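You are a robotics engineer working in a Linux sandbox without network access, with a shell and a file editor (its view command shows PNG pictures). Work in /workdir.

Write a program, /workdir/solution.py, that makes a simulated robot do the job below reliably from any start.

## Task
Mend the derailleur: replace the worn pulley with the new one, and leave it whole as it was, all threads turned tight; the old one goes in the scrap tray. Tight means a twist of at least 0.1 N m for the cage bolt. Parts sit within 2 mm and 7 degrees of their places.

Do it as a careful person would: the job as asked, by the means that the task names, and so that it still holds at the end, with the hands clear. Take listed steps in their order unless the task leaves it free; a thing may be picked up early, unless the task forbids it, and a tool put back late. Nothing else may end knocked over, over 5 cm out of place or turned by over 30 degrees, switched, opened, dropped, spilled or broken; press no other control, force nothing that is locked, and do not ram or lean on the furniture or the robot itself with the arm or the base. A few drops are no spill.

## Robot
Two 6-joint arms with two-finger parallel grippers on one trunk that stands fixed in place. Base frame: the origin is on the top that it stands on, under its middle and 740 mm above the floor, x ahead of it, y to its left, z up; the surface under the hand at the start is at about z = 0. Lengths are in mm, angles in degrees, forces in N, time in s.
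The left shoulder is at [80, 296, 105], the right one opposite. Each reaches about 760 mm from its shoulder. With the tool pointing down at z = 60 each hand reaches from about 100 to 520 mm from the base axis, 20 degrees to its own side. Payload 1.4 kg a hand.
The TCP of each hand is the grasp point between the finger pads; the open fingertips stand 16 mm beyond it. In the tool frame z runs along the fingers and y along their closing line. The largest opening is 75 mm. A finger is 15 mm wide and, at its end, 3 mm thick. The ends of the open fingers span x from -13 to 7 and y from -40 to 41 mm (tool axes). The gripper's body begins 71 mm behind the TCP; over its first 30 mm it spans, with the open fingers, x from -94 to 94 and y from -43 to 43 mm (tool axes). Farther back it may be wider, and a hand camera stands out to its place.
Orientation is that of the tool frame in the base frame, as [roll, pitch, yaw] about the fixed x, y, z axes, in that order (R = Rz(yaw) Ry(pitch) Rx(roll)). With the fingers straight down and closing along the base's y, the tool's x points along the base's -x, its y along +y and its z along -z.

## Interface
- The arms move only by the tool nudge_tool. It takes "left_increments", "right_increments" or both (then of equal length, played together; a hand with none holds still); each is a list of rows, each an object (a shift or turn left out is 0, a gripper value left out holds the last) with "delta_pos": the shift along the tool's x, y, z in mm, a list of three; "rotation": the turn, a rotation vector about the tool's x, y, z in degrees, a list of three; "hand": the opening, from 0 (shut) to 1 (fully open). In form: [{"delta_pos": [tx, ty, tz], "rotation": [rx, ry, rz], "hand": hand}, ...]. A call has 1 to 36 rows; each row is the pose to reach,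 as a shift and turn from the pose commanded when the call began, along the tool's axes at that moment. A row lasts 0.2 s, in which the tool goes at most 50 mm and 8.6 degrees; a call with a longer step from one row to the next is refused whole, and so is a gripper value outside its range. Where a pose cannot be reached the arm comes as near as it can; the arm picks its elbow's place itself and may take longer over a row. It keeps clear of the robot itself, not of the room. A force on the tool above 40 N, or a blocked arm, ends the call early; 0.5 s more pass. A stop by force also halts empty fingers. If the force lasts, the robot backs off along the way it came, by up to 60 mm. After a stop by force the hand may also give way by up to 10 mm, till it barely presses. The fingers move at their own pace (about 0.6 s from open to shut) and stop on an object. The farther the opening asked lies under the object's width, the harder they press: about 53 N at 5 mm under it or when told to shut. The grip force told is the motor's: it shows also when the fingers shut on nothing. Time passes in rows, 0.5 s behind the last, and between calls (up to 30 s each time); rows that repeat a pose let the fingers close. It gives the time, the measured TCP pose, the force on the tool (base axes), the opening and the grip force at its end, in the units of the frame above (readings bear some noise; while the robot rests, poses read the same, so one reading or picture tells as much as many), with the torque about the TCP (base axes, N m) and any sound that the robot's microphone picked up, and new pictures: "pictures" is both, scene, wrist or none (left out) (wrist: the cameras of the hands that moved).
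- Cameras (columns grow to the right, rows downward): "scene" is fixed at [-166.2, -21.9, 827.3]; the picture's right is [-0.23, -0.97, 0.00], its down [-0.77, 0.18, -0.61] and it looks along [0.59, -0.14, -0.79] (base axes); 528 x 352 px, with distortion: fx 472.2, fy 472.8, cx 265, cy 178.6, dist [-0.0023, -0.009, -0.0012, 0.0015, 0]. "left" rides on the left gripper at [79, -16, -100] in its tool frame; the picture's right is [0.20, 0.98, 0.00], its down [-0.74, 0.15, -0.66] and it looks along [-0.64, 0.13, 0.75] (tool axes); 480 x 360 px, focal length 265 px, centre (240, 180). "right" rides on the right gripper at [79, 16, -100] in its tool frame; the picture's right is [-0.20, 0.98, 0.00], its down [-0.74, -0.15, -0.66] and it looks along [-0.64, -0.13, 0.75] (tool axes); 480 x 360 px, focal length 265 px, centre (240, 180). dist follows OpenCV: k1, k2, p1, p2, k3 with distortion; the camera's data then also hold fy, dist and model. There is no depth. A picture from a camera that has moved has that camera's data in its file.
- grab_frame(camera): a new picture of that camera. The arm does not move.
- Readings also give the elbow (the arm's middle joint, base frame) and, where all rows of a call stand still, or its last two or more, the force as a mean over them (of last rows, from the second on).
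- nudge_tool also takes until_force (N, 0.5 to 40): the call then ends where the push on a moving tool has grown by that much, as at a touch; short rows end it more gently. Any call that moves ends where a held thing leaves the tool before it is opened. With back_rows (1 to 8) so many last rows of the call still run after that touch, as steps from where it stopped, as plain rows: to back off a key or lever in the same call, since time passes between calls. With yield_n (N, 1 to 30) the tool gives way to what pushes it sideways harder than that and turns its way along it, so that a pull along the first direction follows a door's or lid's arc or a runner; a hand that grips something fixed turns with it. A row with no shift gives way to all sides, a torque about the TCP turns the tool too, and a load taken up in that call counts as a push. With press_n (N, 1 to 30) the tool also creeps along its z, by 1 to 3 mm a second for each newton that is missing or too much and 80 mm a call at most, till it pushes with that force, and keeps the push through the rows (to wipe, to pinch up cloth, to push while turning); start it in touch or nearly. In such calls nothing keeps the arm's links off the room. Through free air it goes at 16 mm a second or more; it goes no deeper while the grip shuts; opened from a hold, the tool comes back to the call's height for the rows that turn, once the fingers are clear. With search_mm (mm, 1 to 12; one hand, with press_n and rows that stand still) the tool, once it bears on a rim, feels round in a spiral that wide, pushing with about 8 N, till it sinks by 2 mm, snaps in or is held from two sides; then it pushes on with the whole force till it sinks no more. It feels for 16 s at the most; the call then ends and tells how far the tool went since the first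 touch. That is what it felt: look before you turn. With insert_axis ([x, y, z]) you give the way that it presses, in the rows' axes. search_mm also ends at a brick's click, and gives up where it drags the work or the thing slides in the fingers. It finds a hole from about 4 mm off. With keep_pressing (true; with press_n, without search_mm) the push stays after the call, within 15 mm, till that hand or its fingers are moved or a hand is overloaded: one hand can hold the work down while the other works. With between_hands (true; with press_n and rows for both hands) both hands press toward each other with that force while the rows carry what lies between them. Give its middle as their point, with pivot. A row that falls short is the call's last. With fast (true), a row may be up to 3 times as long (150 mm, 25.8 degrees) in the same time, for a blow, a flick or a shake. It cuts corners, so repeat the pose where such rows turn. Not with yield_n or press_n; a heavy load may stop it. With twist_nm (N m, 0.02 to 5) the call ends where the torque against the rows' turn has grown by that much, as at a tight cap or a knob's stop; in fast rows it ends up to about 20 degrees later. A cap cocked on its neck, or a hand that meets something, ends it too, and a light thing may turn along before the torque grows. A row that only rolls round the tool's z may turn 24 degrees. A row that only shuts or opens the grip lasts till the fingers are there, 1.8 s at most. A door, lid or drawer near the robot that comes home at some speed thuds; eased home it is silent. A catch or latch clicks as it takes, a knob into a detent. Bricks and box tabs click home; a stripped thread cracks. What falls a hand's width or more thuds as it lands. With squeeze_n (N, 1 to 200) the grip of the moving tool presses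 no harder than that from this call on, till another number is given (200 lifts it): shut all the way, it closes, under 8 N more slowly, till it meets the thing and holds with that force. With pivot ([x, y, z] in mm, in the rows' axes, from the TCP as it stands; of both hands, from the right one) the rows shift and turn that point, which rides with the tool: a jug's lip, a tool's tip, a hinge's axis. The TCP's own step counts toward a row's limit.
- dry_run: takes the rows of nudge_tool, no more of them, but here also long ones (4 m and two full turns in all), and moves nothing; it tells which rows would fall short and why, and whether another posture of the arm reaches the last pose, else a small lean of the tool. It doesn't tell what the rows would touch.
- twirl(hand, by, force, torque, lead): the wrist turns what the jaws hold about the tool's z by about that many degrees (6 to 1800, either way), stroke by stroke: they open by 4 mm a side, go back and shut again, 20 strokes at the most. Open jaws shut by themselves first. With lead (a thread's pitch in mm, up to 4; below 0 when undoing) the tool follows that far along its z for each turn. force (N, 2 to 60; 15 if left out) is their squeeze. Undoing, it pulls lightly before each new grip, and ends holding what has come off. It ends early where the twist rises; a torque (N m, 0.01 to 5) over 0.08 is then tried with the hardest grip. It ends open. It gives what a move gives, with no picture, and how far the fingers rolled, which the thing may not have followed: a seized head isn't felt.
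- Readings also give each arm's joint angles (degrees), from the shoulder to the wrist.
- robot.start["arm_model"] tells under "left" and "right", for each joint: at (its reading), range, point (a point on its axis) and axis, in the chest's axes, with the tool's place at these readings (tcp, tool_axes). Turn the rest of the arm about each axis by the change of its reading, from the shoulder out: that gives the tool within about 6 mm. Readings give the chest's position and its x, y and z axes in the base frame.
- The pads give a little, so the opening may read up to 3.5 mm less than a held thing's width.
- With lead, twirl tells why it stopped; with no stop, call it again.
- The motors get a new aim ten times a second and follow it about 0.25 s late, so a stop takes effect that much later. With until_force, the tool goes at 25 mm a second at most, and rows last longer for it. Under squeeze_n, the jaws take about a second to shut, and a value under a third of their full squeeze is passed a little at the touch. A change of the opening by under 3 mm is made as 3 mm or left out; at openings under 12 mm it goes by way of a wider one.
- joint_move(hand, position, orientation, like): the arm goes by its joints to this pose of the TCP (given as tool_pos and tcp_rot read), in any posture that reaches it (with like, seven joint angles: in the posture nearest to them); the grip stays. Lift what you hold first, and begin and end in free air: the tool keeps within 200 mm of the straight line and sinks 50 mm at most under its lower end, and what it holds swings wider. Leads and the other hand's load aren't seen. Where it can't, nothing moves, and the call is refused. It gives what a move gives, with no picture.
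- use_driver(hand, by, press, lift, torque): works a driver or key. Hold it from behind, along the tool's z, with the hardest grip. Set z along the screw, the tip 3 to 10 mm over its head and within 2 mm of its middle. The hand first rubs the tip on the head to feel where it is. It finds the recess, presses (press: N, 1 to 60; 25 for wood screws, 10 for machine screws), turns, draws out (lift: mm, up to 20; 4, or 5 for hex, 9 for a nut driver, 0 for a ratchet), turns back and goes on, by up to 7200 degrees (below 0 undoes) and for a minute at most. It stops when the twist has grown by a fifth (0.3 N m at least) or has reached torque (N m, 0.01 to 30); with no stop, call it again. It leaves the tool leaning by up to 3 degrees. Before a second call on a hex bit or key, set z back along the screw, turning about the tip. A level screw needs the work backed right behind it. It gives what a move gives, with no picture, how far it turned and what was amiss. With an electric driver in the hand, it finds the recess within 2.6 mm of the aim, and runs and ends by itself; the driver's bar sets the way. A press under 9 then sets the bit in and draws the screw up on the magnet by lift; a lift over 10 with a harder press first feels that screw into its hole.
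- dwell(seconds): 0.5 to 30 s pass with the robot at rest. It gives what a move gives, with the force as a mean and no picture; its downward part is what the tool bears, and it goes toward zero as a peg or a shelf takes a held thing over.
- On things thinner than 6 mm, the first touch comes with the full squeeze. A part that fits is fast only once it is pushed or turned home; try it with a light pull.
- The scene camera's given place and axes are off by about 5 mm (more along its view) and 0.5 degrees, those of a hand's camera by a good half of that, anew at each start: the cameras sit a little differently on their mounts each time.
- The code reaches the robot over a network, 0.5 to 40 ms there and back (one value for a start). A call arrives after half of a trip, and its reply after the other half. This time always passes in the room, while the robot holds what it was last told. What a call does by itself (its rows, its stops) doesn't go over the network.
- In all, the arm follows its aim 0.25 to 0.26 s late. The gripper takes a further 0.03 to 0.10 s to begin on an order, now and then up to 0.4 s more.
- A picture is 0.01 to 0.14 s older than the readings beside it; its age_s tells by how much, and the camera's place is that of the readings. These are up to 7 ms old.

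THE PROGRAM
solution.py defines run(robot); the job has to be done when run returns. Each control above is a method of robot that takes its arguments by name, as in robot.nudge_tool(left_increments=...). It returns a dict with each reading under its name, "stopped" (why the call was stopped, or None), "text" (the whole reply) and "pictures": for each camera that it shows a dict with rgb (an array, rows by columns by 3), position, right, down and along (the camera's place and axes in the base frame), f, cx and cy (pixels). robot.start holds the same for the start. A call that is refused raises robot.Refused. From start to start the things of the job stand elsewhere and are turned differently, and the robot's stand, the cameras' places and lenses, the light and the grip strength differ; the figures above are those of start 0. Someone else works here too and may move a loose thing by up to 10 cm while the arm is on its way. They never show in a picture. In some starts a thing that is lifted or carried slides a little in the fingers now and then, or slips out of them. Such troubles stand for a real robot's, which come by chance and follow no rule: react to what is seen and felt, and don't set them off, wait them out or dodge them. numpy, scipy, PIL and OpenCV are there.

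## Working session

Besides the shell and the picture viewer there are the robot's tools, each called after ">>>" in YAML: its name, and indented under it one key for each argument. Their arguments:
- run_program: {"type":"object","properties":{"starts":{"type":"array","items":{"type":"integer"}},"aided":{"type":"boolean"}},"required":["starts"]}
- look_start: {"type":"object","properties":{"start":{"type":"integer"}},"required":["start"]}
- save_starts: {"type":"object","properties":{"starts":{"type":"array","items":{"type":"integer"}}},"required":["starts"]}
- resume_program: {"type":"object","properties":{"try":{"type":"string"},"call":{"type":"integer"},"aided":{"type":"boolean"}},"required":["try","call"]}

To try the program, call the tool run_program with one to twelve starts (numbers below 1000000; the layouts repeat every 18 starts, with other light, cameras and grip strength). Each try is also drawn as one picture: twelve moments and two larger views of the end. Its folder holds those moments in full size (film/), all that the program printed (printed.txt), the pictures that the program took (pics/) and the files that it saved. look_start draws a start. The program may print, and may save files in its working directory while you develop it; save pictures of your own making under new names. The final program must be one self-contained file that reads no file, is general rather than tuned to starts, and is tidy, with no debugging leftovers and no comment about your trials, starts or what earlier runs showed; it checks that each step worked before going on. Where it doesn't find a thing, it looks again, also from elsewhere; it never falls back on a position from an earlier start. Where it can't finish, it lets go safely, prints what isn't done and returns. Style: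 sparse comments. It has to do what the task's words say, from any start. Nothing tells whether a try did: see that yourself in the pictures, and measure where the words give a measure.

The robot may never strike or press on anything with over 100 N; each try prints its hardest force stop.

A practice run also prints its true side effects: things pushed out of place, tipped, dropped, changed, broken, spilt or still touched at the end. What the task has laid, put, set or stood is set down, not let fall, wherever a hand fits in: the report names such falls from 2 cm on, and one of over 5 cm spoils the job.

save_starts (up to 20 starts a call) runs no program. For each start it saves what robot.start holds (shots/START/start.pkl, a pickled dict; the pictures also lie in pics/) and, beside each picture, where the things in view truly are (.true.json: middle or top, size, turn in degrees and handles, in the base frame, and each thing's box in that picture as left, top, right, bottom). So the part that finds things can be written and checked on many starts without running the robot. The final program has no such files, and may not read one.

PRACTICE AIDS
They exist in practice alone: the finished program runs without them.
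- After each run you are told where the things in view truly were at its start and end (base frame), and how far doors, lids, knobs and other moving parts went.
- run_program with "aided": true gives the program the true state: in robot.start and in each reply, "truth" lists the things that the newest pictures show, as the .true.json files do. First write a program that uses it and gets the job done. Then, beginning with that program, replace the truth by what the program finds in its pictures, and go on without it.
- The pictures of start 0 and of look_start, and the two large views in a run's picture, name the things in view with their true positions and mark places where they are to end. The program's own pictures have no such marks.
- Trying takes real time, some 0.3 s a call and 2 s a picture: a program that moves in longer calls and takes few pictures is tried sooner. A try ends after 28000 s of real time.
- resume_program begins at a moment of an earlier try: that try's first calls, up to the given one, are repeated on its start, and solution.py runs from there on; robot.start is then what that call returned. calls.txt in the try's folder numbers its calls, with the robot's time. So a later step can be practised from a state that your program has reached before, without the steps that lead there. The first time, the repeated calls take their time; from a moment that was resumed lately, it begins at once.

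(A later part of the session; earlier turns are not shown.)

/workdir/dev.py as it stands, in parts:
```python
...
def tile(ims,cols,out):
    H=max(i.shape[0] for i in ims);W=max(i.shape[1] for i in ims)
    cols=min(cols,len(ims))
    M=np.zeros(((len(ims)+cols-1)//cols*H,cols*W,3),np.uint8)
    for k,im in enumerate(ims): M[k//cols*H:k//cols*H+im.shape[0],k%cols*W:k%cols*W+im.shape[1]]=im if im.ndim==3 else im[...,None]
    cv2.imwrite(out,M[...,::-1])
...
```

```bash
cd /workdir; cat src/b_vision.py; cat src/c_arm.py
```

```text
# ---------------------------------------------------------------- fitting outlines to pictures

class Picture:
    def __init__(self, data, width=OPEN):
        self.rgb = np.asarray(data['rgb'])
        self.image = cv2.GaussianBlur(self.rgb.astype(np.float32), (0, 0), 0.7)
        self.f, self.centre = float(data['f']), np.array([data['cx'], data['cy']], float)
        self.width = width
        self.blocked = np.zeros(self.rgb.shape[:2], np.uint8)
        self.camera = None

    def pixels(self, points):
        """Of points in the camera's frame."""
        return self.centre + self.f * points[..., :2] / np.maximum(points[..., 2:], 1.0)

    def project(self, points):
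        return self.pixels(self.camera.inverse()(points))

    def on_plane(self, pixel, z):
        ray = self.camera.R @ np.r_[(np.asarray(pixel) - self.centre) / self.f, 1]
        return self.camera.p + ray * (z - self.camera.p[2]) / min(ray[2], -1e-3)

    def colours(self, pixels, order=cv2.INTER_CUBIC):
        at = (pixels - 0.5).astype(np.float32)
        return cv2.remap(self.image, at[..., 0], at[..., 1], order, borderMode=cv2.BORDER_REPLICATE)

    def free(self, pixels):
        size = np.array(self.blocked.shape[::-1])
        at = np.clip(pixels, 0, size - 1).astype(int)
        return ((pixels > 3) & (pixels < size - 3)).all(-1) & (self.blocked[at[..., 1], at[..., 0]] == 0)

    def block(self, points, margin=3):
        """Masks the hull of points in the camera's frame."""
        hull = cv2.convexHull(np.round(self.pixels(points)).astype(np.int32))
        cv2.fillConvexPoly(self.blocked, hull, 1)
        cv2.polylines(self.blocked, [hull], True, 1, 2 * margin)

    def block_fingers(self, mount):
        body = np.vstack([FINGER, [[6, 26, -70], [-55, 0, -60], [6, 0, -62]]]) + [0, self.width / 2, -TIP]
        for side in (-1, 1):
            for piece in ([0, 1, 2, 3, 4, 8], [0, 4, 5, 6, 7, 8]):
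                self.block(mount.inverse()(body[piece] * [1, side, 1]))
        self.blocked[int(self.centre[1] + 0.39 * self.f):] = 1

    def outline(self, edges, view, cover=()):
        """Pixels, outward normals and visibility of edges whose frame lies at view in the camera's."""
        pixels = self.pixels(view(edges.points))
        along = self.pixels(view(edges.points + 0.1 * edges.tangents)) - pixels
        along /= np.linalg.norm(along, axis=1, keepdims=True) + 1e-12
        eye = view.inverse().p
        sight = eye - edges.points
        facing = (edges.tangents[:, 1] * sight[:, 0] - edges.tangents[:, 0] * sight[:, 1]) / sight[:, 2]
        seen = self.free(pixels) & ~covered(edges.points, eye, cover) & (~edges.walled | (facing < 0.08))
        return pixels, along[:, ::-1] * [-1, 1], seen

    def find_steps(self, pixels, normals, step, reach):
        """Offsets along the normals to the best colour steps, and their strengths."""
        s = np.arange(-reach - 1, reach + 1.01, 0.5)
        line = pixels[:, None] + s[None, :, None] * normals[:, None]
        across = (normals[:, ::-1] * [1, -1])[:, None]
        profile = np.einsum('nsc,nc->ns', sum(self.colours(line + k * across) for k in (-0.7, 0, 0.7)) / 3, step)
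        slope = profile[:, :-2] - profile[:, 2:]
        left, middle, right, s = slope[:, :-2], slope[:, 1:-1], slope[:, 2:], s[2:-2]
        score = np.where((middle >= left) & (middle >= right), middle * np.exp(-0.6 * (s / reach) ** 2), 0)
        best = np.arange(len(pixels)), score.argmax(1)
        bend = np.minimum(left[best] - 2 * middle[best] + right[best], -1e-6)
        offset = s[best[1]] + np.clip(0.25 * (left[best] - right[best]) / bend, -0.5, 0.5)
        return offset, np.where(score[best] > 0, middle[best], 0)

    def match(self, pixels, normals, step, shifts):
        """How well an outline agrees with the picture at each of the shifts, from -1 to 1."""
        at = pixels[None] + shifts[:, None]
        change = self.colours(at - 1.3 * normals, cv2.INTER_LINEAR) - self.colours(at + 1.3 * normals, cv2.INTER_LINEAR)
        return (np.tanh(np.einsum('knc,nc->kn', change, step) / 35) * self.free(at)).mean(1)


def pixel_grid(reach, pitch=1.0):
    s = np.arange(-reach, reach + 0.01, pitch)
    return np.stack(np.meshgrid(s, s), -1).reshape(-1, 2)


class Fit:
    """Least squares for parameters x, from the prior x = 0 with the given covariance.
    layout(x) lists (picture, edges, view, cover) for all that is to be matched."""
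    NOISE = 0.3

    def __init__(self, layout, covariance, search=0, reaches=(3, 2, 1.5, 1.5)):
        self.layout = layout
        self.prior = np.linalg.inv(covariance)
        self.x = np.zeros(len(covariance))
        self.information = np.zeros_like(self.prior)
        self.names, self.good = np.zeros(0, object), np.zeros(0, bool)
        shift = self.best_shift(search) if search else 0.0
        for reach in reaches:
            self.improve(reach, shift)
            shift = 0.0
        self.covariance = np.linalg.inv(self.prior + self.information)

    def best_shift(self, search):
        shifts = pixel_grid(search, 1.0 if search < 10 else 1.5)
        total = -0.02 * (shifts ** 2).sum(1) / search ** 2
        for picture, edges, view, cover in self.layout(self.x):
            pixels, normals, seen = picture.outline(edges, view, cover)
            if seen.any():
                total = total + seen.sum() / 100 * picture.match(pixels[seen], normals[seen], edges.step[seen], shifts)
        return shifts[total.argmax()]

    def pixels(self, x):
        return np.vstack([picture.pixels(view(edges.points)) for picture, edges, view, _ in self.layout(x)])

    def improve(self, reach, shift):
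        rows = []
        for picture, edges, view, cover in self.layout(self.x):
            pixels, normals, seen = picture.outline(edges, view, cover)
            pixels = pixels + shift
            offset, strength = picture.find_steps(pixels, normals, edges.step, reach)
            rows.append((pixels + offset[:, None] * normals, normals, seen & picture.free(pixels), strength,
                         np.sign(edges.step.sum(1).round(2)), edges.name))
        found, normals, seen, strength, glare, names = (np.concatenate(column) for column in zip(*rows))
        now = self.pixels(self.x)
        slopes = np.stack([((self.pixels(self.x + 0.01 * d) - now) * normals).sum(1) / 0.01
                           for d in np.eye(len(self.x))] + [glare], 1)
        gap = ((found - now) * normals).sum(1)
        # The last unknown is how far bright things spread over dark ones.
        prior = np.pad(self.prior, (0, 1))
        prior[-1, -1] = 1 / 0.2 ** 2
        trust = seen * np.clip((strength - 5) / 8, 0, 1)
        noise = max(self.NOISE, reach / 5)
        weight = trust / noise ** 2
        for _ in range(5):
            normal = slopes.T @ (slopes * weight[:, None])
            step = np.linalg.solve(normal + prior, slopes.T @ (weight * gap) - prior @ np.r_[self.x, 0])
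            miss = gap - slopes @ step
            weight = trust / noise ** 2 / (1 + (miss / (1.5 * noise)) ** 2) ** 2
        self.x = self.x + step[:-1]
        self.information = normal[:-1, :-1] - np.outer(normal[:-1, -1], normal[-1, :-1]) / (normal + prior)[-1, -1]
        self.names, self.good = names[seen], ((trust > 0.3) & (abs(miss) < 0.6))[seen]

    def count(self, *names):
        return int(self.good[np.isin(self.names, names)].sum() if names else self.good.sum())

    def share(self, *names):
        return self.count(*names) / max(1, np.isin(self.names, names).sum() if names else len(self.good))


def spread(*sigmas):
    return np.diag(np.square(np.hstack(sigmas), dtype=float))


def find_mount(pictures):
    """The camera's pose in the fingertips' frame, from the outlines of the fingers."""
    nominal = Pose(CAMERA_POS - [0, 0, TIP], CAMERA_ROT)
    fingers = [finger_edges(picture.width).placed(Pose([0, 0, -TIP])) for picture in pictures]
    start = nominal
    for search, reaches in ((16, (5, 4, 3)), (0, (3, 2, 1.5, 1.5))):
        fit = Fit(lambda x: [(picture, edges, start.plus(x).inverse(), ()) for picture, edges in zip(pictures, fingers)],
                  spread([4] * 3, [0.2] * 3), search, reaches)
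        start = Pose(start.plus(fit.x).p, nominal.R) if search else start.plus(fit.x)
    return start, fit.share()


# ---------------------------------------------------------------- the arm

class Chain:
    JOINTS = [0, 1, 3, 4, 5, 6]

    def __init__(self, start):
        model, chest = start['arm_model']['right'], np.array(start['chest position'])
        self.at, self.limits, points, axes = (np.array(model[key], float)[self.JOINTS]
                                              for key in ('at', 'range', 'point', 'axis'))
        self.points, self.axes = points + chest, axes / np.linalg.norm(axes, axis=1, keepdims=True)
        tool = Rotation.from_matrix(np.array(model['tool_axes']).T).as_matrix()
        self.tip = Pose(model['tcp'] + chest, tool) @ Pose([0, 0, TIP])
        self.foot = self.points[0] * [1, 1, 0]

    def forward(self, q):
        """The fingertips' pose and its slopes by the joint angles."""
        link, joints = Pose(), []
        for point, axis, angle in zip(self.points, self.axes, q - self.at):
            joints.append((link(point), link.R @ axis))
            R = cv2.Rodrigues(axis * np.radians(angle))[0]
            link = link @ Pose(point - R @ point, R)
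        tip = link @ self.tip
        points, axes = (np.array(column) for column in zip(*joints))
        return tip, np.hstack([np.radians(np.cross(axes, tip.p - points)), axes]).T

    def solve(self, goal):
        """Joint angles for a pose, and by how many degrees they keep clear of their ends."""
        base = heading(goal.p - self.foot)
        q = np.array([base, 25, 80, 65, 90, wrap(base - heading(-goal.R[:, 0]))])
        for _ in range(25):
            tip, slopes = self.forward(q)
            miss = goal.minus(tip)
            if abs(miss).max() < 0.05:
                ends = np.minimum(q - self.limits[:, 0], self.limits[:, 1] - q)
                return q, min(ends.min(), q[2] - 20)
            step = np.linalg.solve(slopes.T @ slopes + 1e-3 * np.eye(6), slopes.T @ miss)
            q = q + step / max(1, abs(step).max() / 15)
        return q, -90.0


class Arm:
    """The right arm. Poses are those of the fingertips' middle; what the motors read is corrected by
    offsets that are learnt from pictures of the derailleur."""
    SLACK = np.array([0.13, 0.06, 0.06, 0.08, 0.1, 0.12])
    SOFT = 0.4
    FRICTION = np.array([0.12, 0.27, 0.27, 0.11, 0.17, 0.17])

    def __init__(self, robot):
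        self.robot, self.reply = robot, robot.start
        self.chain = Chain(robot.start)
        self.mount = Pose(CAMERA_POS - [0, 0, TIP], CAMERA_ROT)
        self.offsets = np.zeros(18)
        self.doubt = spread([0.5, 0.7, 0.7, 1.2, 1.2, 1.5], [4, 4, 4], [1, 1, 2.5], [1.2] * 3, [0.7] * 3)
        self.slack = np.zeros(6)
        self.aim = self.reading

    @property
    def reading(self):
        R = Rotation.from_euler('xyz', self.reply['right_tcp_rot'], degrees=True).as_matrix()
        return Pose(self.reply['right_tool_pos'], R) @ Pose([0, 0, TIP])

    @property
    def joints(self):
        return np.array(self.reply['right_joint angles'])[Chain.JOINTS]

    @property
    def width(self):
        return float(self.reply['right_width'])

    @property
    def force(self):
        return np.array(self.reply['right_contact_force'])

    @property
    def pose(self):
        return self.reading.plus(self.sensitivity(self.joints) @ self.offsets + self.slack)

    def sensitivity(self, q):
        tip, slopes = self.chain.forward(q)
        lever = np.radians(np.cross(np.eye(3), tip.p - self.chain.foot - [300, 0, 80])).T
        none = np.zeros((3, 3))
        return np.hstack([slopes, np.block([[np.eye(3), lever, tip.R, none], [none, np.eye(3), none, tip.R]])])

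    def slack_spread(self):
        slopes = self.chain.forward(self.joints)[1] * self.SLACK
        return slopes @ slopes.T + spread([0.12] * 3, [0.05] * 3)

    def uncertainty(self):
        A = self.sensitivity(self.joints)
        return A @ self.doubt @ A.T + self.slack_spread()

    def learn(self, pose, covariance):
        A = self.sensitivity(self.joints)
        gain = self.doubt @ A.T @ np.linalg.inv(A @ self.doubt @ A.T + self.slack_spread() + covariance)
        self.offsets = self.offsets + gain @ (pose.minus(self.reading) - A @ self.offsets)
        self.doubt = self.doubt - gain @ A @ self.doubt + 1e-4 * np.eye(18)

    def believe(self, pose):
        self.slack = pose.minus(self.reading) - self.sensitivity(self.joints) @ self.offsets

    def as_read(self, goal):
        return goal.plus(-self.sensitivity(self.chain.solve(goal)[0]) @ self.offsets - self.slack)

    def room(self, goal):
        return self.chain.solve(self.as_read(goal))[1]

    def picture(self):
        picture = Picture(self.robot.grab_frame(camera='right')['pictures']['right'], self.width)
        picture.camera = self.pose @ self.mount
        picture.block_fingers(self.mount)
        return picture

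    def play(self, aims, widths=None, touching=False, **options):
        """Sends commanded poses, one a row, and keeps track of where the command ends."""
        back = Pose([0, 0, -TIP])
        origin, rows = (self.aim @ back).inverse(), []
        for aim, width in zip(aims, np.broadcast_to(widths, len(aims))):
            step = origin @ aim @ back
            rows.append({'delta_pos': step.p.tolist(), 'rotation': turn_vector(step.R).tolist()})
            if width is not None:
                rows[-1]['hand'] = float(np.clip(width / OPEN, 0, 1))
        self.reply = self.robot.nudge_tool(right_increments=rows, **options)
        if self.cut_short:
            way = [pose for a, b in zip([self.aim] + aims, aims) for pose in line(a, b, 8)]
            aims = [min(way, key=lambda pose: np.linalg.norm(pose.minus(self.reading)))]
        self.aim = aims[-1]
        if not touching:
            self.lag = np.clip(self.lag, -1.3 * self.FRICTION, 1.3 * self.FRICTION)

    @property
    def cut_short(self):
        return bool(self.reply['stopped']) or 'out of reach' in self.reply['text']

    @property
    def lag(self):
        """How far each joint trails its command."""
        return np.linalg.solve(self.chain.forward(self.joints)[1], self.aim.minus(self.reading))

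    @lag.setter
    def lag(self, lag):
        self.aim = self.reading.plus(self.chain.forward(self.joints)[1] @ lag)

    def go(self, aim, width=None, pace=25.0, hold=0, **options):
        way = aim.minus(self.aim)
        n = int(max(np.linalg.norm(way[:3]) / pace, np.linalg.norm(way[3:]) / 7.5) + 1)
        self.play(line(self.aim, aim, min(n, 36 - hold)) + [aim] * hold, width, **options)

    def shift(self, by, width=None, **options):
        self.go(self.aim.shifted(by), width, **options)

    def move(self, goal, width=None, touching=False, **options):
        """A straight move that leads each joint by its friction."""
        if np.abs(goal.minus(self.pose)).max() > 12:
            self.slack = np.zeros(6)
        aim = self.as_read(goal)
        slopes = self.chain.forward(self.chain.solve(aim)[0])[1]
        travel = np.linalg.solve(slopes, aim.minus(self.reading))
        share = np.clip(abs(travel) / self.SOFT, 0, 1)
        lead = share * self.FRICTION * np.sign(travel) + (1 - share) * np.clip(self.lag, -self.FRICTION, self.FRICTION)
        self.go(aim.plus(slopes @ lead), width, touching=touching, **options)
        if not touching and not self.cut_short:
            self.lag += np.where(abs(travel) > 0.6, 0.6, 0) * (lead - self.lag)

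    def settle(self, goal, within=0.5, tries=6):
        for _ in range(tries):
            miss = goal.minus(self.pose)
            if np.linalg.norm(miss[:3] * [1, 1, 0.7]) < within and np.linalg.norm(miss[3:]) < 0.8:
                return True
            self.move(goal)
        return False

    def fingers(self, width, **options):
        self.play([self.aim] * 3, width, touching=True, **options)

    def roll(self, angle, rise=0.0, **options):
        """Turns about the fingers' axis, anticlockwise as seen from above."""
        start, n = self.pose, int(abs(angle) / 20) + 1
        zero, aims = self.as_read(start).p, []
        for share in np.arange(1, n + 1) / n:
            turned = Pose(R=spin(-angle * share))
            shift = self.as_read((start @ turned).raised(rise * share)).p - zero
            aims.append((self.aim @ turned).shifted(shift))
        self.play(aims + aims[-1:], **options)

    def rub(self, goal, reach, press):
        """Slides to and fro through a pose, first toward it and then other ways, bearing down by press mm."""
        aim, first = self.as_read(goal).raised(-press), heading(goal.p - self.pose.p)
        self.play([aim.shifted(spin(first + 60 * (k // 12)) @ [reach * np.sin((k + 1) * np.pi / 6), 0, 0])
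                   for k in range(36)], touching=True)
```

```bash
cd /workdir; cat src/x_base.py; cat src/x18.py; cat dev.py; cat build.py
```

```text
import pickle
np.set_printoptions(suppress=True, precision=2, linewidth=200)
KEEP = ('stopped', 'text', 'pictures', 'truth', 'arm_model')
class Exp:
    def __init__(self, robot, state=None):
        self.robot = robot; self.log = []; self.load = None
        if state:
            s = pickle.load(open(state, 'rb'))
            robot.start['arm_model'] = s['model']
        self.arm = Arm(robot)
        self.model = robot.start['arm_model']
        self.present = dict(plate=True, worn=True, bolt0=True, bolt1=True)
        if state:
            self.D = Pose(*s['D']); self.arm.mount = Pose(*s['mount']); self.arm.offsets = s['offsets']; self.arm.doubt = s['doubt']
    def save(self, name='state.pkl'):
        a = self.arm
        pickle.dump(dict(model=self.model, D=(self.D.p, self.D.R), mount=(a.mount.p, a.mount.R), offsets=a.offsets, doubt=a.doubt), open(name, 'wb'))
        pickle.dump(self.log, open('log.pkl', 'wb'))
    def scene(self):
        e = STAND + GUIDE.placed(Pose([0, 0, PULLEY_Z], spin(180))); cover = list(STAND_COVER)
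        if self.present['worn']: e = e + WORN.placed(Pose([SPAN, 0, PULLEY_Z], spin(180))); cover.append((64, (SPAN, 0), (SPAN, 0), 25))
        if not self.present['worn'] and not self.present.get('new'): e = e + INNER
        if self.present['plate']: e = e + PLATE.placed(PLATE_SEAT); cover += moved_cover(PLATE_COVER, PLATE_SEAT)
        for i in (0, 1):
            if self.present[f'bolt{i}']: e = e + FLANGE.placed(Pose([i * SPAN, 0, PLATE_Z])); cover.append((HEAD_Z, (i * SPAN, 0), (i * SPAN, 0), 4.3))
        return e, cover
    def look(self, search=4, learn=True, tag=''):
        a = self.arm; pic = a.picture(); e, cover = self.scene()
        self.pic = pic; keep = pic.blocked.copy()
        if self.load is not None: pic.block(a.mount.inverse()(self.load))
        a.slack = np.zeros(6); prior = a.pose
        fit = Fit(lambda x: [(pic, e, (prior.plus(x) @ a.mount).inverse() @ self.D, cover)], a.uncertainty() * (4 if learn else 16), search, (5, 4, 3, 2, 1.5, 1.5) if search > 8 else (3, 2, 1.5, 1.5))
        pose = prior.plus(fit.x)
        if learn and fit.count() > 50: a.learn(pose, fit.covariance * 4)
        a.believe(pose); pic.blocked = keep; pic.camera = pose @ a.mount
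        c = self.D.inverse() @ pose @ a.mount
        self.log.append(dict(tag=tag, rgb=pic.rgb, cam=(c.p, c.R), mount=(a.mount.p, a.mount.R), width=a.width, reply={k: v for k, v in a.reply.items() if k not in KEEP}))
        print(f'  look {len(self.log) - 1} {tag}: n {fit.count()} share {fit.share():.2f} corr', fit.x, 'sd', np.sqrt(np.diag(fit.covariance))[:3], 'at', self.where())
    def where(self):
        p = self.D.inverse() @ self.arm.pose; yaw = heading(-p.R[:, 0])
        return np.r_[p.p, turn_vector(p.R @ down(yaw).T)[:2], yaw]
    def at(self, x, y, z, yaw): return self.D @ Pose([x, y, z], down(yaw))
    def say(self, tag):
        r = self.arm.reply
        extra = [l for l in r['text'].split('\n') if not l.strip().startswith(("left_", "right_", "chest", "time_s", "right joints", "stopped", "left joints"))]
        print(f"{r['time_s']:.1f} {tag}:", self.where(), 'F', r['right_contact_force'], 'M', r['right_wrist_torque'], 'w', r['right_width'], r['right_finger_force'], (r['stopped'] or '')[:70], extra or '')
    def truth(self, *names):
        r = self.robot.grab_frame(camera='right')
        for t in r['truth']:
            if 'centre' in t and any(n in t['name'] for n in names): print('   truth', t['name'], self.D.inverse()(t['centre']), t['yaw'], t['tilt'], t['foot_top_z'])
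    def begin(self):
        a = self.arm
        T = {t['name']: np.array(t['centre']) for t in self.robot.start['truth'] if 'centre' in t}
        self.D = Pose(T['guide pulley'] * [1, 1, 0], spin(-45))
        pics = [Picture(self.robot.start['pictures']['right'], a.width)]
        a.move(self.at(60, 0, 118, 45), 20)
        a.fingers(20)
        pics.append(Picture(self.robot.grab_frame(camera='right')['pictures']['right'], a.width))
        a.mount, share = find_mount(pics)
        print('mount', a.mount.p, share)
        self.look(18)
        for x, y, yaw in ((30, -20, 0), (20, -10, 90), (60, -10, 130), (72, 0, 45)):
            a.move(self.at(x, y, 105, yaw)); self.look(6)
    def servo(self, goal, n=2):
        for _ in range(n):
            self.arm.move(goal); self.arm.settle(goal); self.look()
    def yaws(self, x, z=80):
        ok = [y for y in range(-150, 220, 5) if self.arm.room(self.at(x, 0, z, y)) > 8]
        runs = np.split(ok, np.nonzero(np.diff(ok) > 5)[0] + 1); r = max(runs, key=len)
        return r[0], r[-1]
    def bolt_height(self, i):
        a = self.arm; e = self.log[-1]; pic = Picture(dict(rgb=e['rgb'], f=265.2, cx=240, cy=180), a.width); pic.block_fingers(a.mount)
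        cam = Pose(*e['cam']); best = None
        for h in (0, 2, 4, 6, 8):
            fit = Fit(lambda x: [(pic, FLANGE, cam.inverse() @ Pose(np.array([i * SPAN, 0, PLATE_Z + h]) + x), ())], spread(0.1, 0.1, 2), 0, (2, 1.5, 1.5))
            if best is None or fit.count() > best[0]: best = fit.count(), fit.x + [0, 0, h]
        print('   bolt', i, best); return best[1][2]

    def part(self, edges, guess, sig, spins=True, search=6):
        pic = self.pic; best = None
        for s in (np.arange(6) * TOOTH / 6 if spins else [0]):
            g = guess @ Pose(R=spin(s))
            fit = Fit(lambda x: [(pic, edges, pic.camera.inverse() @ g.plus(x), ())], spread(*sig), search)
            if best is None or fit.count() > best[0].count(): best = fit, g.plus(fit.x)
        fit, pose = best; d = self.D.inverse() @ pose
        print('   part', fit.count(), round(fit.share(), 2), d.p, 'axis', np.degrees(d.R[:2, 2]), 'yaw', round(heading(d.R[:, 0]), 1), 'sd', np.sqrt(np.diag(fit.covariance)))
        return pose

def run(robot):
    a = Arm(robot); log = []
    def snap(r=None):
        r = r or robot.grab_frame(camera='right'); p = r['pictures']['right']
        log.append(dict(pic={k: p[k] for k in ('rgb', 'f', 'cx', 'cy')}, reply={k: v for k, v in a.reply.items() if k not in KEEP}, truth=r.get('truth')))
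    def at(h, r, z, lean=0):
        return Pose(a.chain.foot + spin(h) @ [r, 0, z], spin(h) @ turn([0, -lean, 0]) @ down(0))
    snap(robot.start)
    a.move(at(0, 300, 140), 20); a.fingers(0); print('grip', a.reply['right_finger_force']); a.fingers(20); snap()
    for h in (0, 25, 55): a.move(at(h, 225, 155), 75); snap(); print(a.reply['stopped'], a.room(at(h, 225, 155)))
    for h in (25, 8, -9, -26): a.move(at(h, 330, 210, 20)); snap(); print(a.reply['stopped'], a.room(at(h, 330, 210, 20)))
    pickle.dump(dict(log=log, model=robot.start['arm_model'], chest=robot.start['chest position']), open('survey.pkl', 'wb'))
import pickle, numpy as np, cv2
from scipy.spatial.transform import Rotation as Rot
np.set_printoptions(suppress=True, precision=2, linewidth=200)
def load(d): return pickle.load(open(f'/workdir/runs/{d}/log.pkl','rb'))
def campose(c):
    R=np.stack([c['right'],c['down'],c['along']],1); u,s,v=np.linalg.svd(R)
    return np.array(c['position'],float), u@v
def proj(P,p,R,f=265.2,cx=240.,cy=180.):
    q=(np.atleast_2d(P)-p)@R
    return np.stack([cx+f*q[:,0]/q[:,2],cy+f*q[:,1]/q[:,2]],1)
def tile(ims,cols,out):
    H=max(i.shape[0] for i in ims);W=max(i.shape[1] for i in ims)
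    cols=min(cols,len(ims))
    M=np.zeros(((len(ims)+cols-1)//cols*H,cols*W,3),np.uint8)
    for k,im in enumerate(ims): M[k//cols*H:k//cols*H+im.shape[0],k%cols*W:k%cols*W+im.shape[1]]=im if im.ndim==3 else im[...,None]
    cv2.imwrite(out,M[...,::-1])
def grid(im,box,s):
    x0,y0,x1,y1=box
    o=cv2.resize(im[y0:y1,x0:x1],None,fx=s,fy=s,interpolation=cv2.INTER_CUBIC).copy()
    st=20 if s<5 else 10
    for x in range((x0+st-1)//st*st,x1,st):
        X=int((x-x0+.5)*s); cv2.line(o,(X,0),(X,8),(255,255,0)); cv2.putText(o,str(x),(X-10,20),0,.35,(255,255,0))
        for y in range((y0+st-1)//st*st,y1,st): cv2.circle(o,(X,int((y-y0+.5)*s)),1,(255,255,0),-1)
    for y in range((y0+st-1)//st*st,y1,st):
        Y=int((y-y0+.5)*s); cv2.putText(o,str(y),(2,Y+3),0,.35,(255,255,0))
    return o
def ortho(im,p,R,z,box,s,f=265.2):
    x0,y0,x1,y1=box
    xs=np.arange(x0,x1,1/s);ys=np.arange(y1,y0,-1/s)
    X,Y=np.meshgrid(xs,ys);P=np.stack([X,Y,np.full_like(X,z)],-1).reshape(-1,3)
    u=proj(P,p,R,f).reshape(*X.shape,2).astype(np.float32)
    return cv2.remap(im,u[...,0]-.5,u[...,1]-.5,cv2.INTER_CUBIC)
def ogrid(o,box,s,st=10):
    o=o.copy();x0,y0,x1,y1=box
    for x in range(-(-x0//st)*st,x1,st):
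        cv2.putText(o,str(x),(int((x-x0)*s)-8,12),0,.35,(255,255,0))
        for y in range(-(-y0//st)*st,y1,st): cv2.circle(o,(int((x-x0)*s),int((y1-y)*s)),1,(255,0,255),-1)
    for y in range(-(-y0//st)*st,y1,st): cv2.putText(o,str(y),(0,int((y1-y)*s)+3),0,.35,(255,255,0))
    return o
RD=Rot.from_euler('z',-45,degrees=True).as_matrix()
def show(run,idx,pt=(72,0,78),half=(70,50),s=4,cols=4,out='/workdir/tmp/m.png',name='log.pkl',gamma=.75):
    L=pickle.load(open(f'/workdir/runs/{run}/{name}','rb'));ims=[]
    for i in (idx if idx is not None else range(len(L))):
        e=L[i]; c=proj(np.array(pt,float),*e['cam'])[0].astype(int) if pt is not None else np.array([232,150])
        c=np.clip(c,half,[480-half[0],360-half[1]])
        im=(255*(e['rgb'][c[1]-half[1]:c[1]+half[1],c[0]-half[0]:c[0]+half[0]]/255.)**gamma).astype(np.uint8)
        im=cv2.resize(im,None,fx=s,fy=s,interpolation=cv2.INTER_CUBIC);cv2.putText(im,f"{i} {e.get('tag','')}",(3,14),0,.5,(255,255,0));ims.append(im)
    tile(ims,cols,out)
import sys
parts=['a_geom.py','b_vision.py','c_arm.py']+sys.argv[1:]
open('/workdir/solution.py','w').write(''.join(open('/workdir/src/'+p).read() for p in parts).rstrip()+'\n')
```

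>>> run_program:
  starts: [9,10,11,12,13,14,15,16,17]
  aided: true

```text
start 9: the program ran to its end; ended at 15 s after 18 calls; force stops 0; side effects: none; picture: runs/026_start9/film.png
truly, at the start (base frame, mm): guide pulley middle [270.0, -273.0, 67.0], turned -45.0 degrees; new pulley middle [482.0, -320.0, 5.0], turned -40.0 degrees; cage plate middle [296.0, -298.0, 80.0], turned -45.0 degrees; cage bolt middle [270.0, -273.0, 75.0], turned -45.0 degrees; cage bolt middle [321.0, -324.0, 75.0], turned -45.0 degrees; worn pulley middle [321.0, -324.0, 67.0], turned -45.0 degrees; scrap tray top [154.0, -100.0, 4.0], turned -45.0 degrees; derailleur parts board middle [409.0, -526.0, 26.0], turned -73.0 degrees; hex driver middle [468.0, -581.0, 84.0], turned -73.0 degrees; derailleur leaflet middle [514.0, -10.0, 133.0], turned -49.0 degrees; scrap tray middle [154.0, -100.0, 13.0], turned -45.0 degrees
truly, at the end (base frame, mm): guide pulley middle [270.0, -273.0, 67.0], turned -45.0 degrees; new pulley middle [482.0, -320.0, 5.0], turned -40.0 degrees; cage plate middle [296.0, -298.0, 80.0], turned -45.0 degrees; cage bolt middle [270.0, -273.0, 75.0], turned -45.0 degrees; cage bolt middle [321.0, -324.0, 75.0], turned -45.0 degrees; worn pulley middle [321.0, -324.0, 67.0], turned -45.0 degrees; scrap tray top [154.0, -100.0, 4.0], turned -45.0 degrees; hex driver middle [468.0, -581.0, 84.0], turned -73.0 degrees; derailleur parts board middle [409.0, -526.0, 26.0], turned -73.0 degrees; derailleur leaflet middle [514.0, -10.0, 133.0], turned -49.0 degrees; scrap tray middle [154.0, -100.0, 13.0], turned -45.0 degrees
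grip 40.1
None 2.11078978360284
None 2.1107897836028684
None 2.110789783602854
None 8.705653333533391
None 8.705653333533405
None 8.705653333533391
None 8.705653333533391

start 10: the program ran to its end; ended at 14 s after 18 calls; force stops 0; side effects: none; picture: runs/026_start10/film.png
truly, at the start (base frame, mm): guide pulley middle [270.0, -273.0, 67.0], turned -45.0 degrees; new pulley middle [503.0, -437.0, 17.0], turned -10.0 degrees; cage plate middle [296.0, -298.0, 80.0], turned -45.0 degrees; cage bolt middle [321.0, -324.0, 75.0], turned -45.0 degrees; worn pulley middle [321.0, -324.0, 67.0], turned -45.0 degrees; scrap tray top [154.0, -100.0, 4.0], turned -45.0 degrees; derailleur parts board middle [516.0, -416.0, 26.0], turned -47.0 degrees; derailleur leaflet middle [377.0, -40.0, 133.0], turned -44.0 degrees; scrap tray middle [154.0, -100.0, 13.0], turned -45.0 degrees
truly, at the end (base frame, mm): guide pulley middle [270.0, -273.0, 67.0], turned -45.0 degrees; new pulley middle [503.0, -437.0, 17.0], turned -10.0 degrees; cage plate middle [296.0, -298.0, 80.0], turned -45.0 degrees; worn pulley middle [321.0, -324.0, 67.0], turned -45.0 degrees; scrap tray top [154.0, -100.0, 4.0], turned -45.0 degrees; hex driver middle [592.0, -440.0, 84.0], turned -47.0 degrees; derailleur parts board middle [516.0, -416.0, 26.0], turned -47.0 degrees; derailleur leaflet middle [377.0, -40.0, 133.0], turned -44.0 degrees; scrap tray middle [154.0, -100.0, 13.0], turned -45.0 degrees
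grip 43.2
None 2.1281336182343296
None 2.1281336182343153
None 2.1281336182343296
None 8.716070323380706
None 8.71607032338072
None 8.716070323380706
None 8.716070323380706

start 11: the program ran to its end; ended at 14 s after 18 calls; force stops 0; side effects: none; picture: runs/026_start11/film.png
truly, at the start (base frame, mm): guide pulley middle [377.0, -238.0, 67.0], turned -45.0 degrees; new pulley middle [647.0, -302.0, 5.0], turned -53.0 degrees; cage plate middle [402.0, -263.0, 80.0], turned -45.0 degrees; cage bolt middle [376.0, -238.0, 75.0], turned -45.0 degrees; cage bolt middle [427.0, -288.0, 75.0], turned -45.0 degrees; worn pulley middle [427.0, -289.0, 67.0], turned -45.0 degrees; scrap tray top [260.0, -65.0, 4.0], turned -45.0 degrees; derailleur parts board middle [592.0, -471.0, 26.0], turned -21.0 degrees; scrap tray middle [260.0, -65.0, 13.0], turned -45.0 degrees; hex driver middle [672.0, -459.0, 84.0], turned -21.0 degrees; derailleur leaflet middle [564.0, 9.0, 133.0], turned -51.0 degrees
truly, at the end (base frame, mm): guide pulley middle [377.0, -238.0, 67.0], turned -45.0 degrees; new pulley middle [647.0, -302.0, 5.0], turned -53.0 degrees; cage plate middle [402.0, -263.0, 80.0], turned -45.0 degrees; worn pulley middle [427.0, -289.0, 67.0], turned -45.0 degrees; scrap tray top [260.0, -65.0, 4.0], turned -45.0 degrees; derailleur parts board middle [592.0, -471.0, 26.0], turned -21.0 degrees; hex driver middle [672.0, -459.0, 84.0], turned -21.0 degrees; scrap tray middle [260.0, -65.0, 13.0], turned -45.0 degrees; derailleur leaflet middle [564.0, 9.0, 133.0], turned -51.0 degrees
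grip 43.5
None 2.124875268621821
None 2.124875268621807
None 2.124875268621807
None 8.70909367283167
None 8.70909367283167
None 8.709093672831685
None 8.70909367283167

start 12: the program ran to its end; ended at 14 s after 18 calls; force stops 0; side effects: none; picture: runs/026_start12/film.png
truly, at the start (base frame, mm): guide pulley middle [341.0, -203.0, 67.0], turned -45.0 degrees; new pulley middle [647.0, -268.0, 5.0], turned -127.0 degrees; cage plate middle [366.0, -228.0, 80.0], turned -45.0 degrees; cage bolt middle [392.0, -253.0, 75.0], turned -45.0 degrees; worn pulley middle [392.0, -254.0, 67.0], turned -45.0 degrees; scrap tray top [225.0, -30.0, 4.0], turned -45.0 degrees; derailleur parts board middle [556.0, -418.0, 26.0], turned -65.0 degrees; scrap tray middle [225.0, -30.0, 13.0], turned -45.0 degrees; derailleur leaflet middle [567.0, 35.0, 133.0], turned -44.0 degrees
truly, at the end (base frame, mm): guide pulley middle [341.0, -203.0, 67.0], turned -45.0 degrees; new pulley middle [647.0, -268.0, 5.0], turned -127.0 degrees; cage plate middle [366.0, -228.0, 80.0], turned -45.0 degrees; worn pulley middle [392.0, -254.0, 67.0], turned -45.0 degrees; scrap tray top [225.0, -30.0, 4.0], turned -45.0 degrees; hex driver middle [621.0, -465.0, 84.0], turned -65.0 degrees; derailleur parts board middle [556.0, -418.0, 26.0], turned -65.0 degrees; scrap tray middle [225.0, -30.0, 13.0], turned -45.0 degrees; derailleur leaflet middle [567.0, 35.0, 133.0], turned -44.0 degrees
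grip 41.2
None 2.0865280489710756
None 2.0865280489710614
None 2.086528048971047
None 8.672792591192447
None 8.672792591192461
None 8.672792591192447
None 8.672792591192461

start 13: the program ran to its end; ended at 14 s after 18 calls; force stops 0; side effects: none; picture: runs/026_start13/film.png
truly, at the start (base frame, mm): guide pulley middle [341.0, -273.0, 67.0], turned -45.0 degrees; new pulley middle [556.0, -308.0, 5.0], turned 40.0 degrees; cage plate middle [366.0, -298.0, 80.0], turned -45.0 degrees; cage bolt middle [341.0, -273.0, 75.0], turned -45.0 degrees; cage bolt middle [392.0, -324.0, 75.0], turned -45.0 degrees; worn pulley middle [392.0, -324.0, 67.0], turned -45.0 degrees; scrap tray middle [225.0, -100.0, 13.0], turned -45.0 degrees; derailleur leaflet middle [560.0, -52.0, 133.0], turned -48.0 degrees; derailleur parts board middle [523.0, -535.0, 26.0], turned -61.0 degrees; hex driver middle [591.0, -578.0, 84.0], turned -61.0 degrees
truly, at the end (base frame, mm): guide pulley middle [341.0, -273.0, 67.0], turned -45.0 degrees; new pulley middle [556.0, -308.0, 5.0], turned 40.0 degrees; cage plate middle [366.0, -298.0, 80.0], turned -45.0 degrees; cage bolt middle [341.0, -273.0, 75.0], turned -45.0 degrees; scrap tray top [225.0, -100.0, 4.0], turned -45.0 degrees; derailleur parts board middle [523.0, -535.0, 26.0], turned -61.0 degrees; hex driver middle [591.0, -578.0, 84.0], turned -61.0 degrees; derailleur leaflet middle [560.0, -52.0, 133.0], turned -48.0 degrees; scrap tray middle [225.0, -100.0, 13.0], turned -45.0 degrees
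grip 34.7
None 2.109465247205023
None 2.109465247205037
None 2.109465247205037
None 8.699691536354862
None 8.699691536354848
None 8.699691536354862
None 8.699691536354848

start 14: the program ran to its end; ended at 15 s after 18 calls; force stops 0; side effects: none; picture: runs/026_start14/film.png
truly, at the start (base frame, mm): guide pulley middle [341.0, -203.0, 67.0], turned -45.0 degrees; cage plate middle [366.0, -228.0, 80.0], turned -45.0 degrees; cage bolt middle [341.0, -202.0, 75.0], turned -45.0 degrees; cage bolt middle [392.0, -253.0, 75.0], turned -45.0 degrees; worn pulley middle [392.0, -254.0, 67.0], turned -45.0 degrees; scrap tray top [225.0, -30.0, 4.0], turned -45.0 degrees; derailleur parts board middle [454.0, -421.0, 26.0], turned -46.0 degrees; hex driver middle [531.0, -443.0, 84.0], turned -46.0 degrees; scrap tray middle [225.0, -30.0, 13.0], turned -45.0 degrees; derailleur leaflet middle [649.0, -27.0, 133.0], turned -37.0 degrees
truly, at the end (base frame, mm): guide pulley middle [341.0, -203.0, 67.0], turned -45.0 degrees; cage plate middle [366.0, -228.0, 80.0], turned -45.0 degrees; cage bolt middle [341.0, -202.0, 75.0], turned -45.0 degrees; cage bolt middle [392.0, -253.0, 75.0], turned -45.0 degrees; worn pulley middle [392.0, -254.0, 67.0], turned -45.0 degrees; scrap tray top [225.0, -30.0, 4.0], turned -45.0 degrees; hex driver middle [531.0, -443.0, 84.0], turned -46.0 degrees; derailleur parts board middle [454.0, -421.0, 26.0], turned -46.0 degrees; scrap tray middle [225.0, -30.0, 13.0], turned -45.0 degrees; derailleur leaflet middle [649.0, -27.0, 133.0], turned -37.0 degrees
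grip 42.5
None 2.1528574863853436
None 2.1528574863853436
None 2.1528574863853436
None 8.751546928980801
None 8.751546928980815
None 8.751546928980801
None 8.751546928980787

start 15: the program ran to its end; ended at 15 s after 18 calls; force stops 0; side effects: none; picture: runs/026_start15/film.png
truly, at the start (base frame, mm): guide pulley middle [377.0, -238.0, 67.0], turned -45.0 degrees; new pulley middle [618.0, -342.0, 17.0], turned 154.0 degrees; cage plate middle [402.0, -263.0, 80.0], turned -45.0 degrees; cage bolt middle [376.0, -238.0, 75.0], turned -45.0 degrees; cage bolt middle [427.0, -288.0, 75.0], turned -45.0 degrees; worn pulley middle [427.0, -289.0, 67.0], turned -45.0 degrees; scrap tray top [260.0, -65.0, 4.0], turned -45.0 degrees; derailleur parts board middle [629.0, -331.0, 26.0], turned -41.0 degrees; scrap tray middle [260.0, -65.0, 13.0], turned -45.0 degrees; derailleur leaflet middle [600.0, 29.0, 133.0], turned -52.0 degrees
truly, at the end (base frame, mm): guide pulley middle [377.0, -238.0, 67.0], turned -45.0 degrees; new pulley middle [618.0, -342.0, 17.0], turned 154.0 degrees; cage plate middle [402.0, -263.0, 80.0], turned -45.0 degrees; cage bolt middle [376.0, -238.0, 75.0], turned -45.0 degrees; worn pulley middle [427.0, -289.0, 67.0], turned -45.0 degrees; scrap tray top [260.0, -65.0, 4.0], turned -45.0 degrees; derailleur parts board middle [629.0, -331.0, 26.0], turned -41.0 degrees; scrap tray middle [260.0, -65.0, 13.0], turned -45.0 degrees; hex driver middle [709.0, -347.0, 84.0], turned -41.0 degrees; derailleur leaflet middle [600.0, 29.0, 133.0], turned -52.0 degrees
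grip 39.2
None 2.1417580037755215
None 2.1417580037755073
None 2.1417580037755073
None 8.734306760745085
None 8.734306760745099
None 8.734306760745085
None 8.73430676074507

start 16: the program ran to its end; ended at 14 s after 18 calls; force stops 0; side effects: none; picture: runs/026_start16/film.png
truly, at the start (base frame, mm): guide pulley middle [341.0, -203.0, 67.0], turned -45.0 degrees; new pulley middle [559.0, -167.0, 5.0], turned -99.0 degrees; cage plate middle [366.0, -228.0, 80.0], turned -45.0 degrees; cage bolt middle [341.0, -202.0, 75.0], turned -45.0 degrees; cage bolt middle [392.0, -253.0, 75.0], turned -45.0 degrees; worn pulley middle [392.0, -254.0, 67.0], turned -45.0 degrees; scrap tray top [225.0, -30.0, 4.0], turned -45.0 degrees; derailleur parts board middle [608.0, -396.0, 26.0], turned -28.0 degrees; hex driver middle [688.0, -393.0, 84.0], turned -28.0 degrees; scrap tray middle [225.0, -30.0, 13.0], turned -45.0 degrees; derailleur leaflet middle [641.0, -33.0, 133.0], turned -44.0 degrees
truly, at the end (base frame, mm): guide pulley middle [341.0, -203.0, 67.0], turned -45.0 degrees; new pulley middle [559.0, -167.0, 5.0], turned -99.0 degrees; cage plate middle [366.0, -228.0, 80.0], turned -45.0 degrees; cage bolt middle [341.0, -202.0, 75.0], turned -45.0 degrees; cage bolt middle [392.0, -253.0, 75.0], turned -45.0 degrees; worn pulley middle [392.0, -254.0, 67.0], turned -45.0 degrees; scrap tray top [225.0, -30.0, 4.0], turned -45.0 degrees; scrap tray middle [225.0, -30.0, 13.0], turned -45.0 degrees; derailleur parts board middle [608.0, -396.0, 26.0], turned -28.0 degrees; hex driver middle [688.0, -393.0, 84.0], turned -28.0 degrees; derailleur leaflet middle [641.0, -33.0, 133.0], turned -44.0 degrees
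grip 41.5
None 2.139534316057194
None 2.13953431605718
None 2.139534316057194
None 8.735632774062083
None 8.735632774062097
None 8.735632774062069
None 8.735632774062097

start 17: the program ran to its end; ended at 14 s after 18 calls; force stops 0; side effects: none; picture: runs/026_start17/film.png
truly, at the start (base frame, mm): guide pulley middle [306.0, -238.0, 67.0], turned -45.0 degrees; new pulley middle [409.0, -255.0, 7.0], turned 2.0 degrees; cage plate middle [331.0, -263.0, 80.0], turned -45.0 degrees; cage bolt middle [305.0, -238.0, 75.0], turned -45.0 degrees; cage bolt middle [356.0, -288.0, 75.0], turned -45.0 degrees; worn pulley middle [357.0, -289.0, 67.0], turned -45.0 degrees; scrap tray top [190.0, -65.0, 4.0], turned -45.0 degrees; derailleur parts board middle [574.0, -433.0, 26.0], turned -21.0 degrees; derailleur leaflet middle [472.0, -16.0, 133.0], turned -43.0 degrees; hex driver middle [653.0, -420.0, 84.0], turned -21.0 degrees; scrap tray middle [190.0, -65.0, 13.0], turned -45.0 degrees
truly, at the end (base frame, mm): new pulley middle [409.0, -255.0, 7.0], turned 2.0 degrees; cage plate middle [331.0, -263.0, 80.0], turned -45.0 degrees; scrap tray top [190.0, -65.0, 4.0], turned -45.0 degrees; derailleur leaflet middle [472.0, -16.0, 133.0], turned -43.0 degrees; derailleur parts board middle [574.0, -433.0, 26.0], turned -21.0 degrees; hex driver middle [653.0, -420.0, 84.0], turned -21.0 degrees; scrap tray middle [190.0, -65.0, 13.0], turned -45.0 degrees
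grip 44.6
None 2.126585630042058
None 2.126585630042058
None 2.126585630042044
None 8.723177640376122
None 8.723177640376136
None 8.723177640376122
None 8.723177640376136
```

```bash
cd /workdir; cat > sv.py <<'EOF'
import sys,pickle,glob,numpy as np,cv2
from dev import tile
def load(s):
    d='025' if s<9 else '026'
    return pickle.load(open(f'/workdir/runs/{d}_start{s}/survey.pkl','rb'))
if __name__=='__main__':
    s=int(sys.argv[1]); L=load(s)['log']
    ims=[]
    for i,e in enumerate(L):
        im=e['pic']['rgb'].copy(); cv2.putText(im,str(i),(5,20),0,.7,(255,255,0),2); ims.append(im)
    tile(ims,3,f'/workdir/tmp/sv{s}.png')
    for e in L:
        for t in e['truth'] or []:
            if 'new' in t['name']: print(t)
EOF
python3 sv.py 14; python3 sv.py 3 | head -1
```

```text
{'name': 'new pulley', 'centre': [296.0, -323.0, 5.0], 'size': [49.0, 50.0, 11.0], 'yaw': 93.0, 'tilt': 0, 'foot_top_z': [0.0, 11.0]}
{'name': 'new pulley', 'centre': [296.0, -323.0, 5.0], 'size': [49.0, 50.0, 11.0], 'yaw': 93.0, 'tilt': 0, 'foot_top_z': [0.0, 11.0]}
{'name': 'new pulley', 'centre': [296.0, -323.0, 5.0], 'size': [49.0, 50.0, 11.0], 'yaw': 93.0, 'tilt': 0, 'foot_top_z': [0.0, 11.0]}
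{'name': 'new pulley', 'centre': [492.0, -462.0, 16.0], 'size': [49.0, 50.0, 11.0], 'yaw': -62.0, 'tilt': 37, 'foot_top_z': [-10.0, 41.0]}
```

View /workdir/tmp/sv14.png

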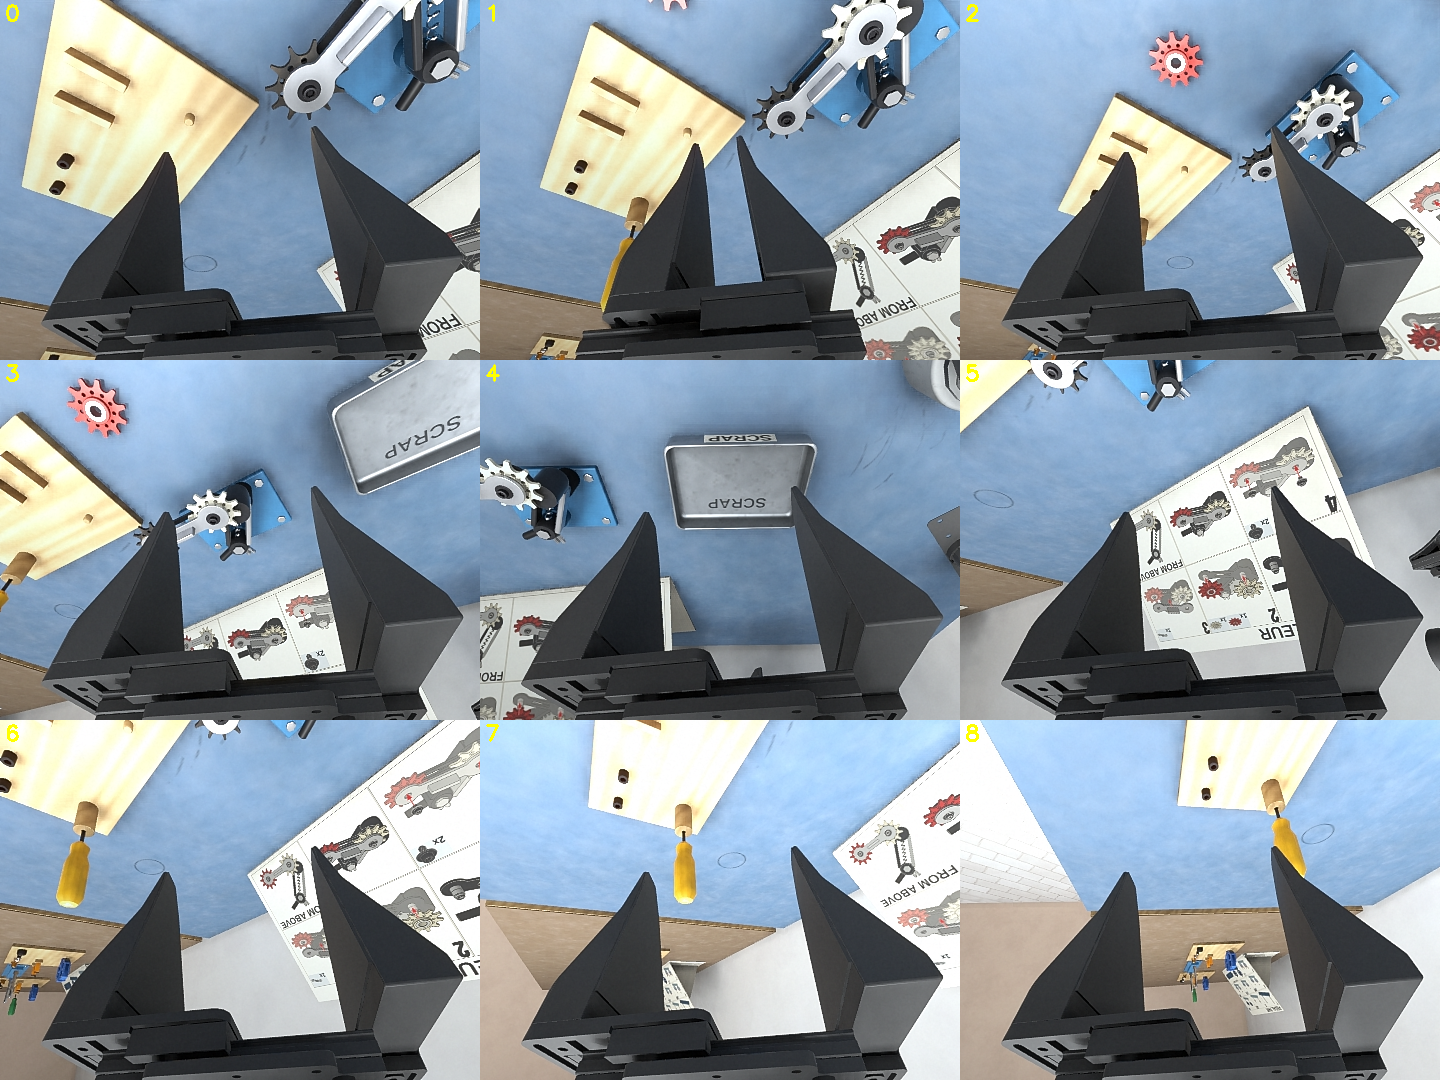

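```bash
cd /workdir; for s in 3 4 12 2 10 16; do python3 sv.py $s | head -1; done
```

```text
{'name': 'new pulley', 'centre': [492.0, -462.0, 16.0], 'size': [49.0, 50.0, 11.0], 'yaw': -62.0, 'tilt': 37, 'foot_top_z': [-10.0, 41.0]}
{'name': 'new pulley', 'centre': [604.0, -416.0, 17.0], 'size': [49.0, 50.0, 11.0], 'yaw': -34.0, 'tilt': 0, 'foot_top_z': [12.0, 23.0]}
{'name': 'new pulley', 'centre': [647.0, -268.0, 5.0], 'size': [49.0, 50.0, 11.0], 'yaw': -127.0, 'tilt': 0, 'foot_top_z': [0.0, 11.0]}
{'name': 'new pulley', 'centre': [421.0, -321.0, 13.0], 'size': [49.0, 50.0, 11.0], 'yaw': 100.0, 'tilt': 27, 'foot_top_z': [-7.0, 33.0]}
{'name': 'new pulley', 'centre': [503.0, -437.0, 17.0], 'size': [49.0, 50.0, 11.0], 'yaw': -10.0, 'tilt': 0, 'foot_top_z': [12.0, 23.0]}
{'name': 'new pulley', 'centre': [559.0, -167.0, 5.0], 'size': [49.0, 50.0, 11.0], 'yaw': -99.0, 'tilt': 0, 'foot_top_z': [0.0, 11.0]}
```

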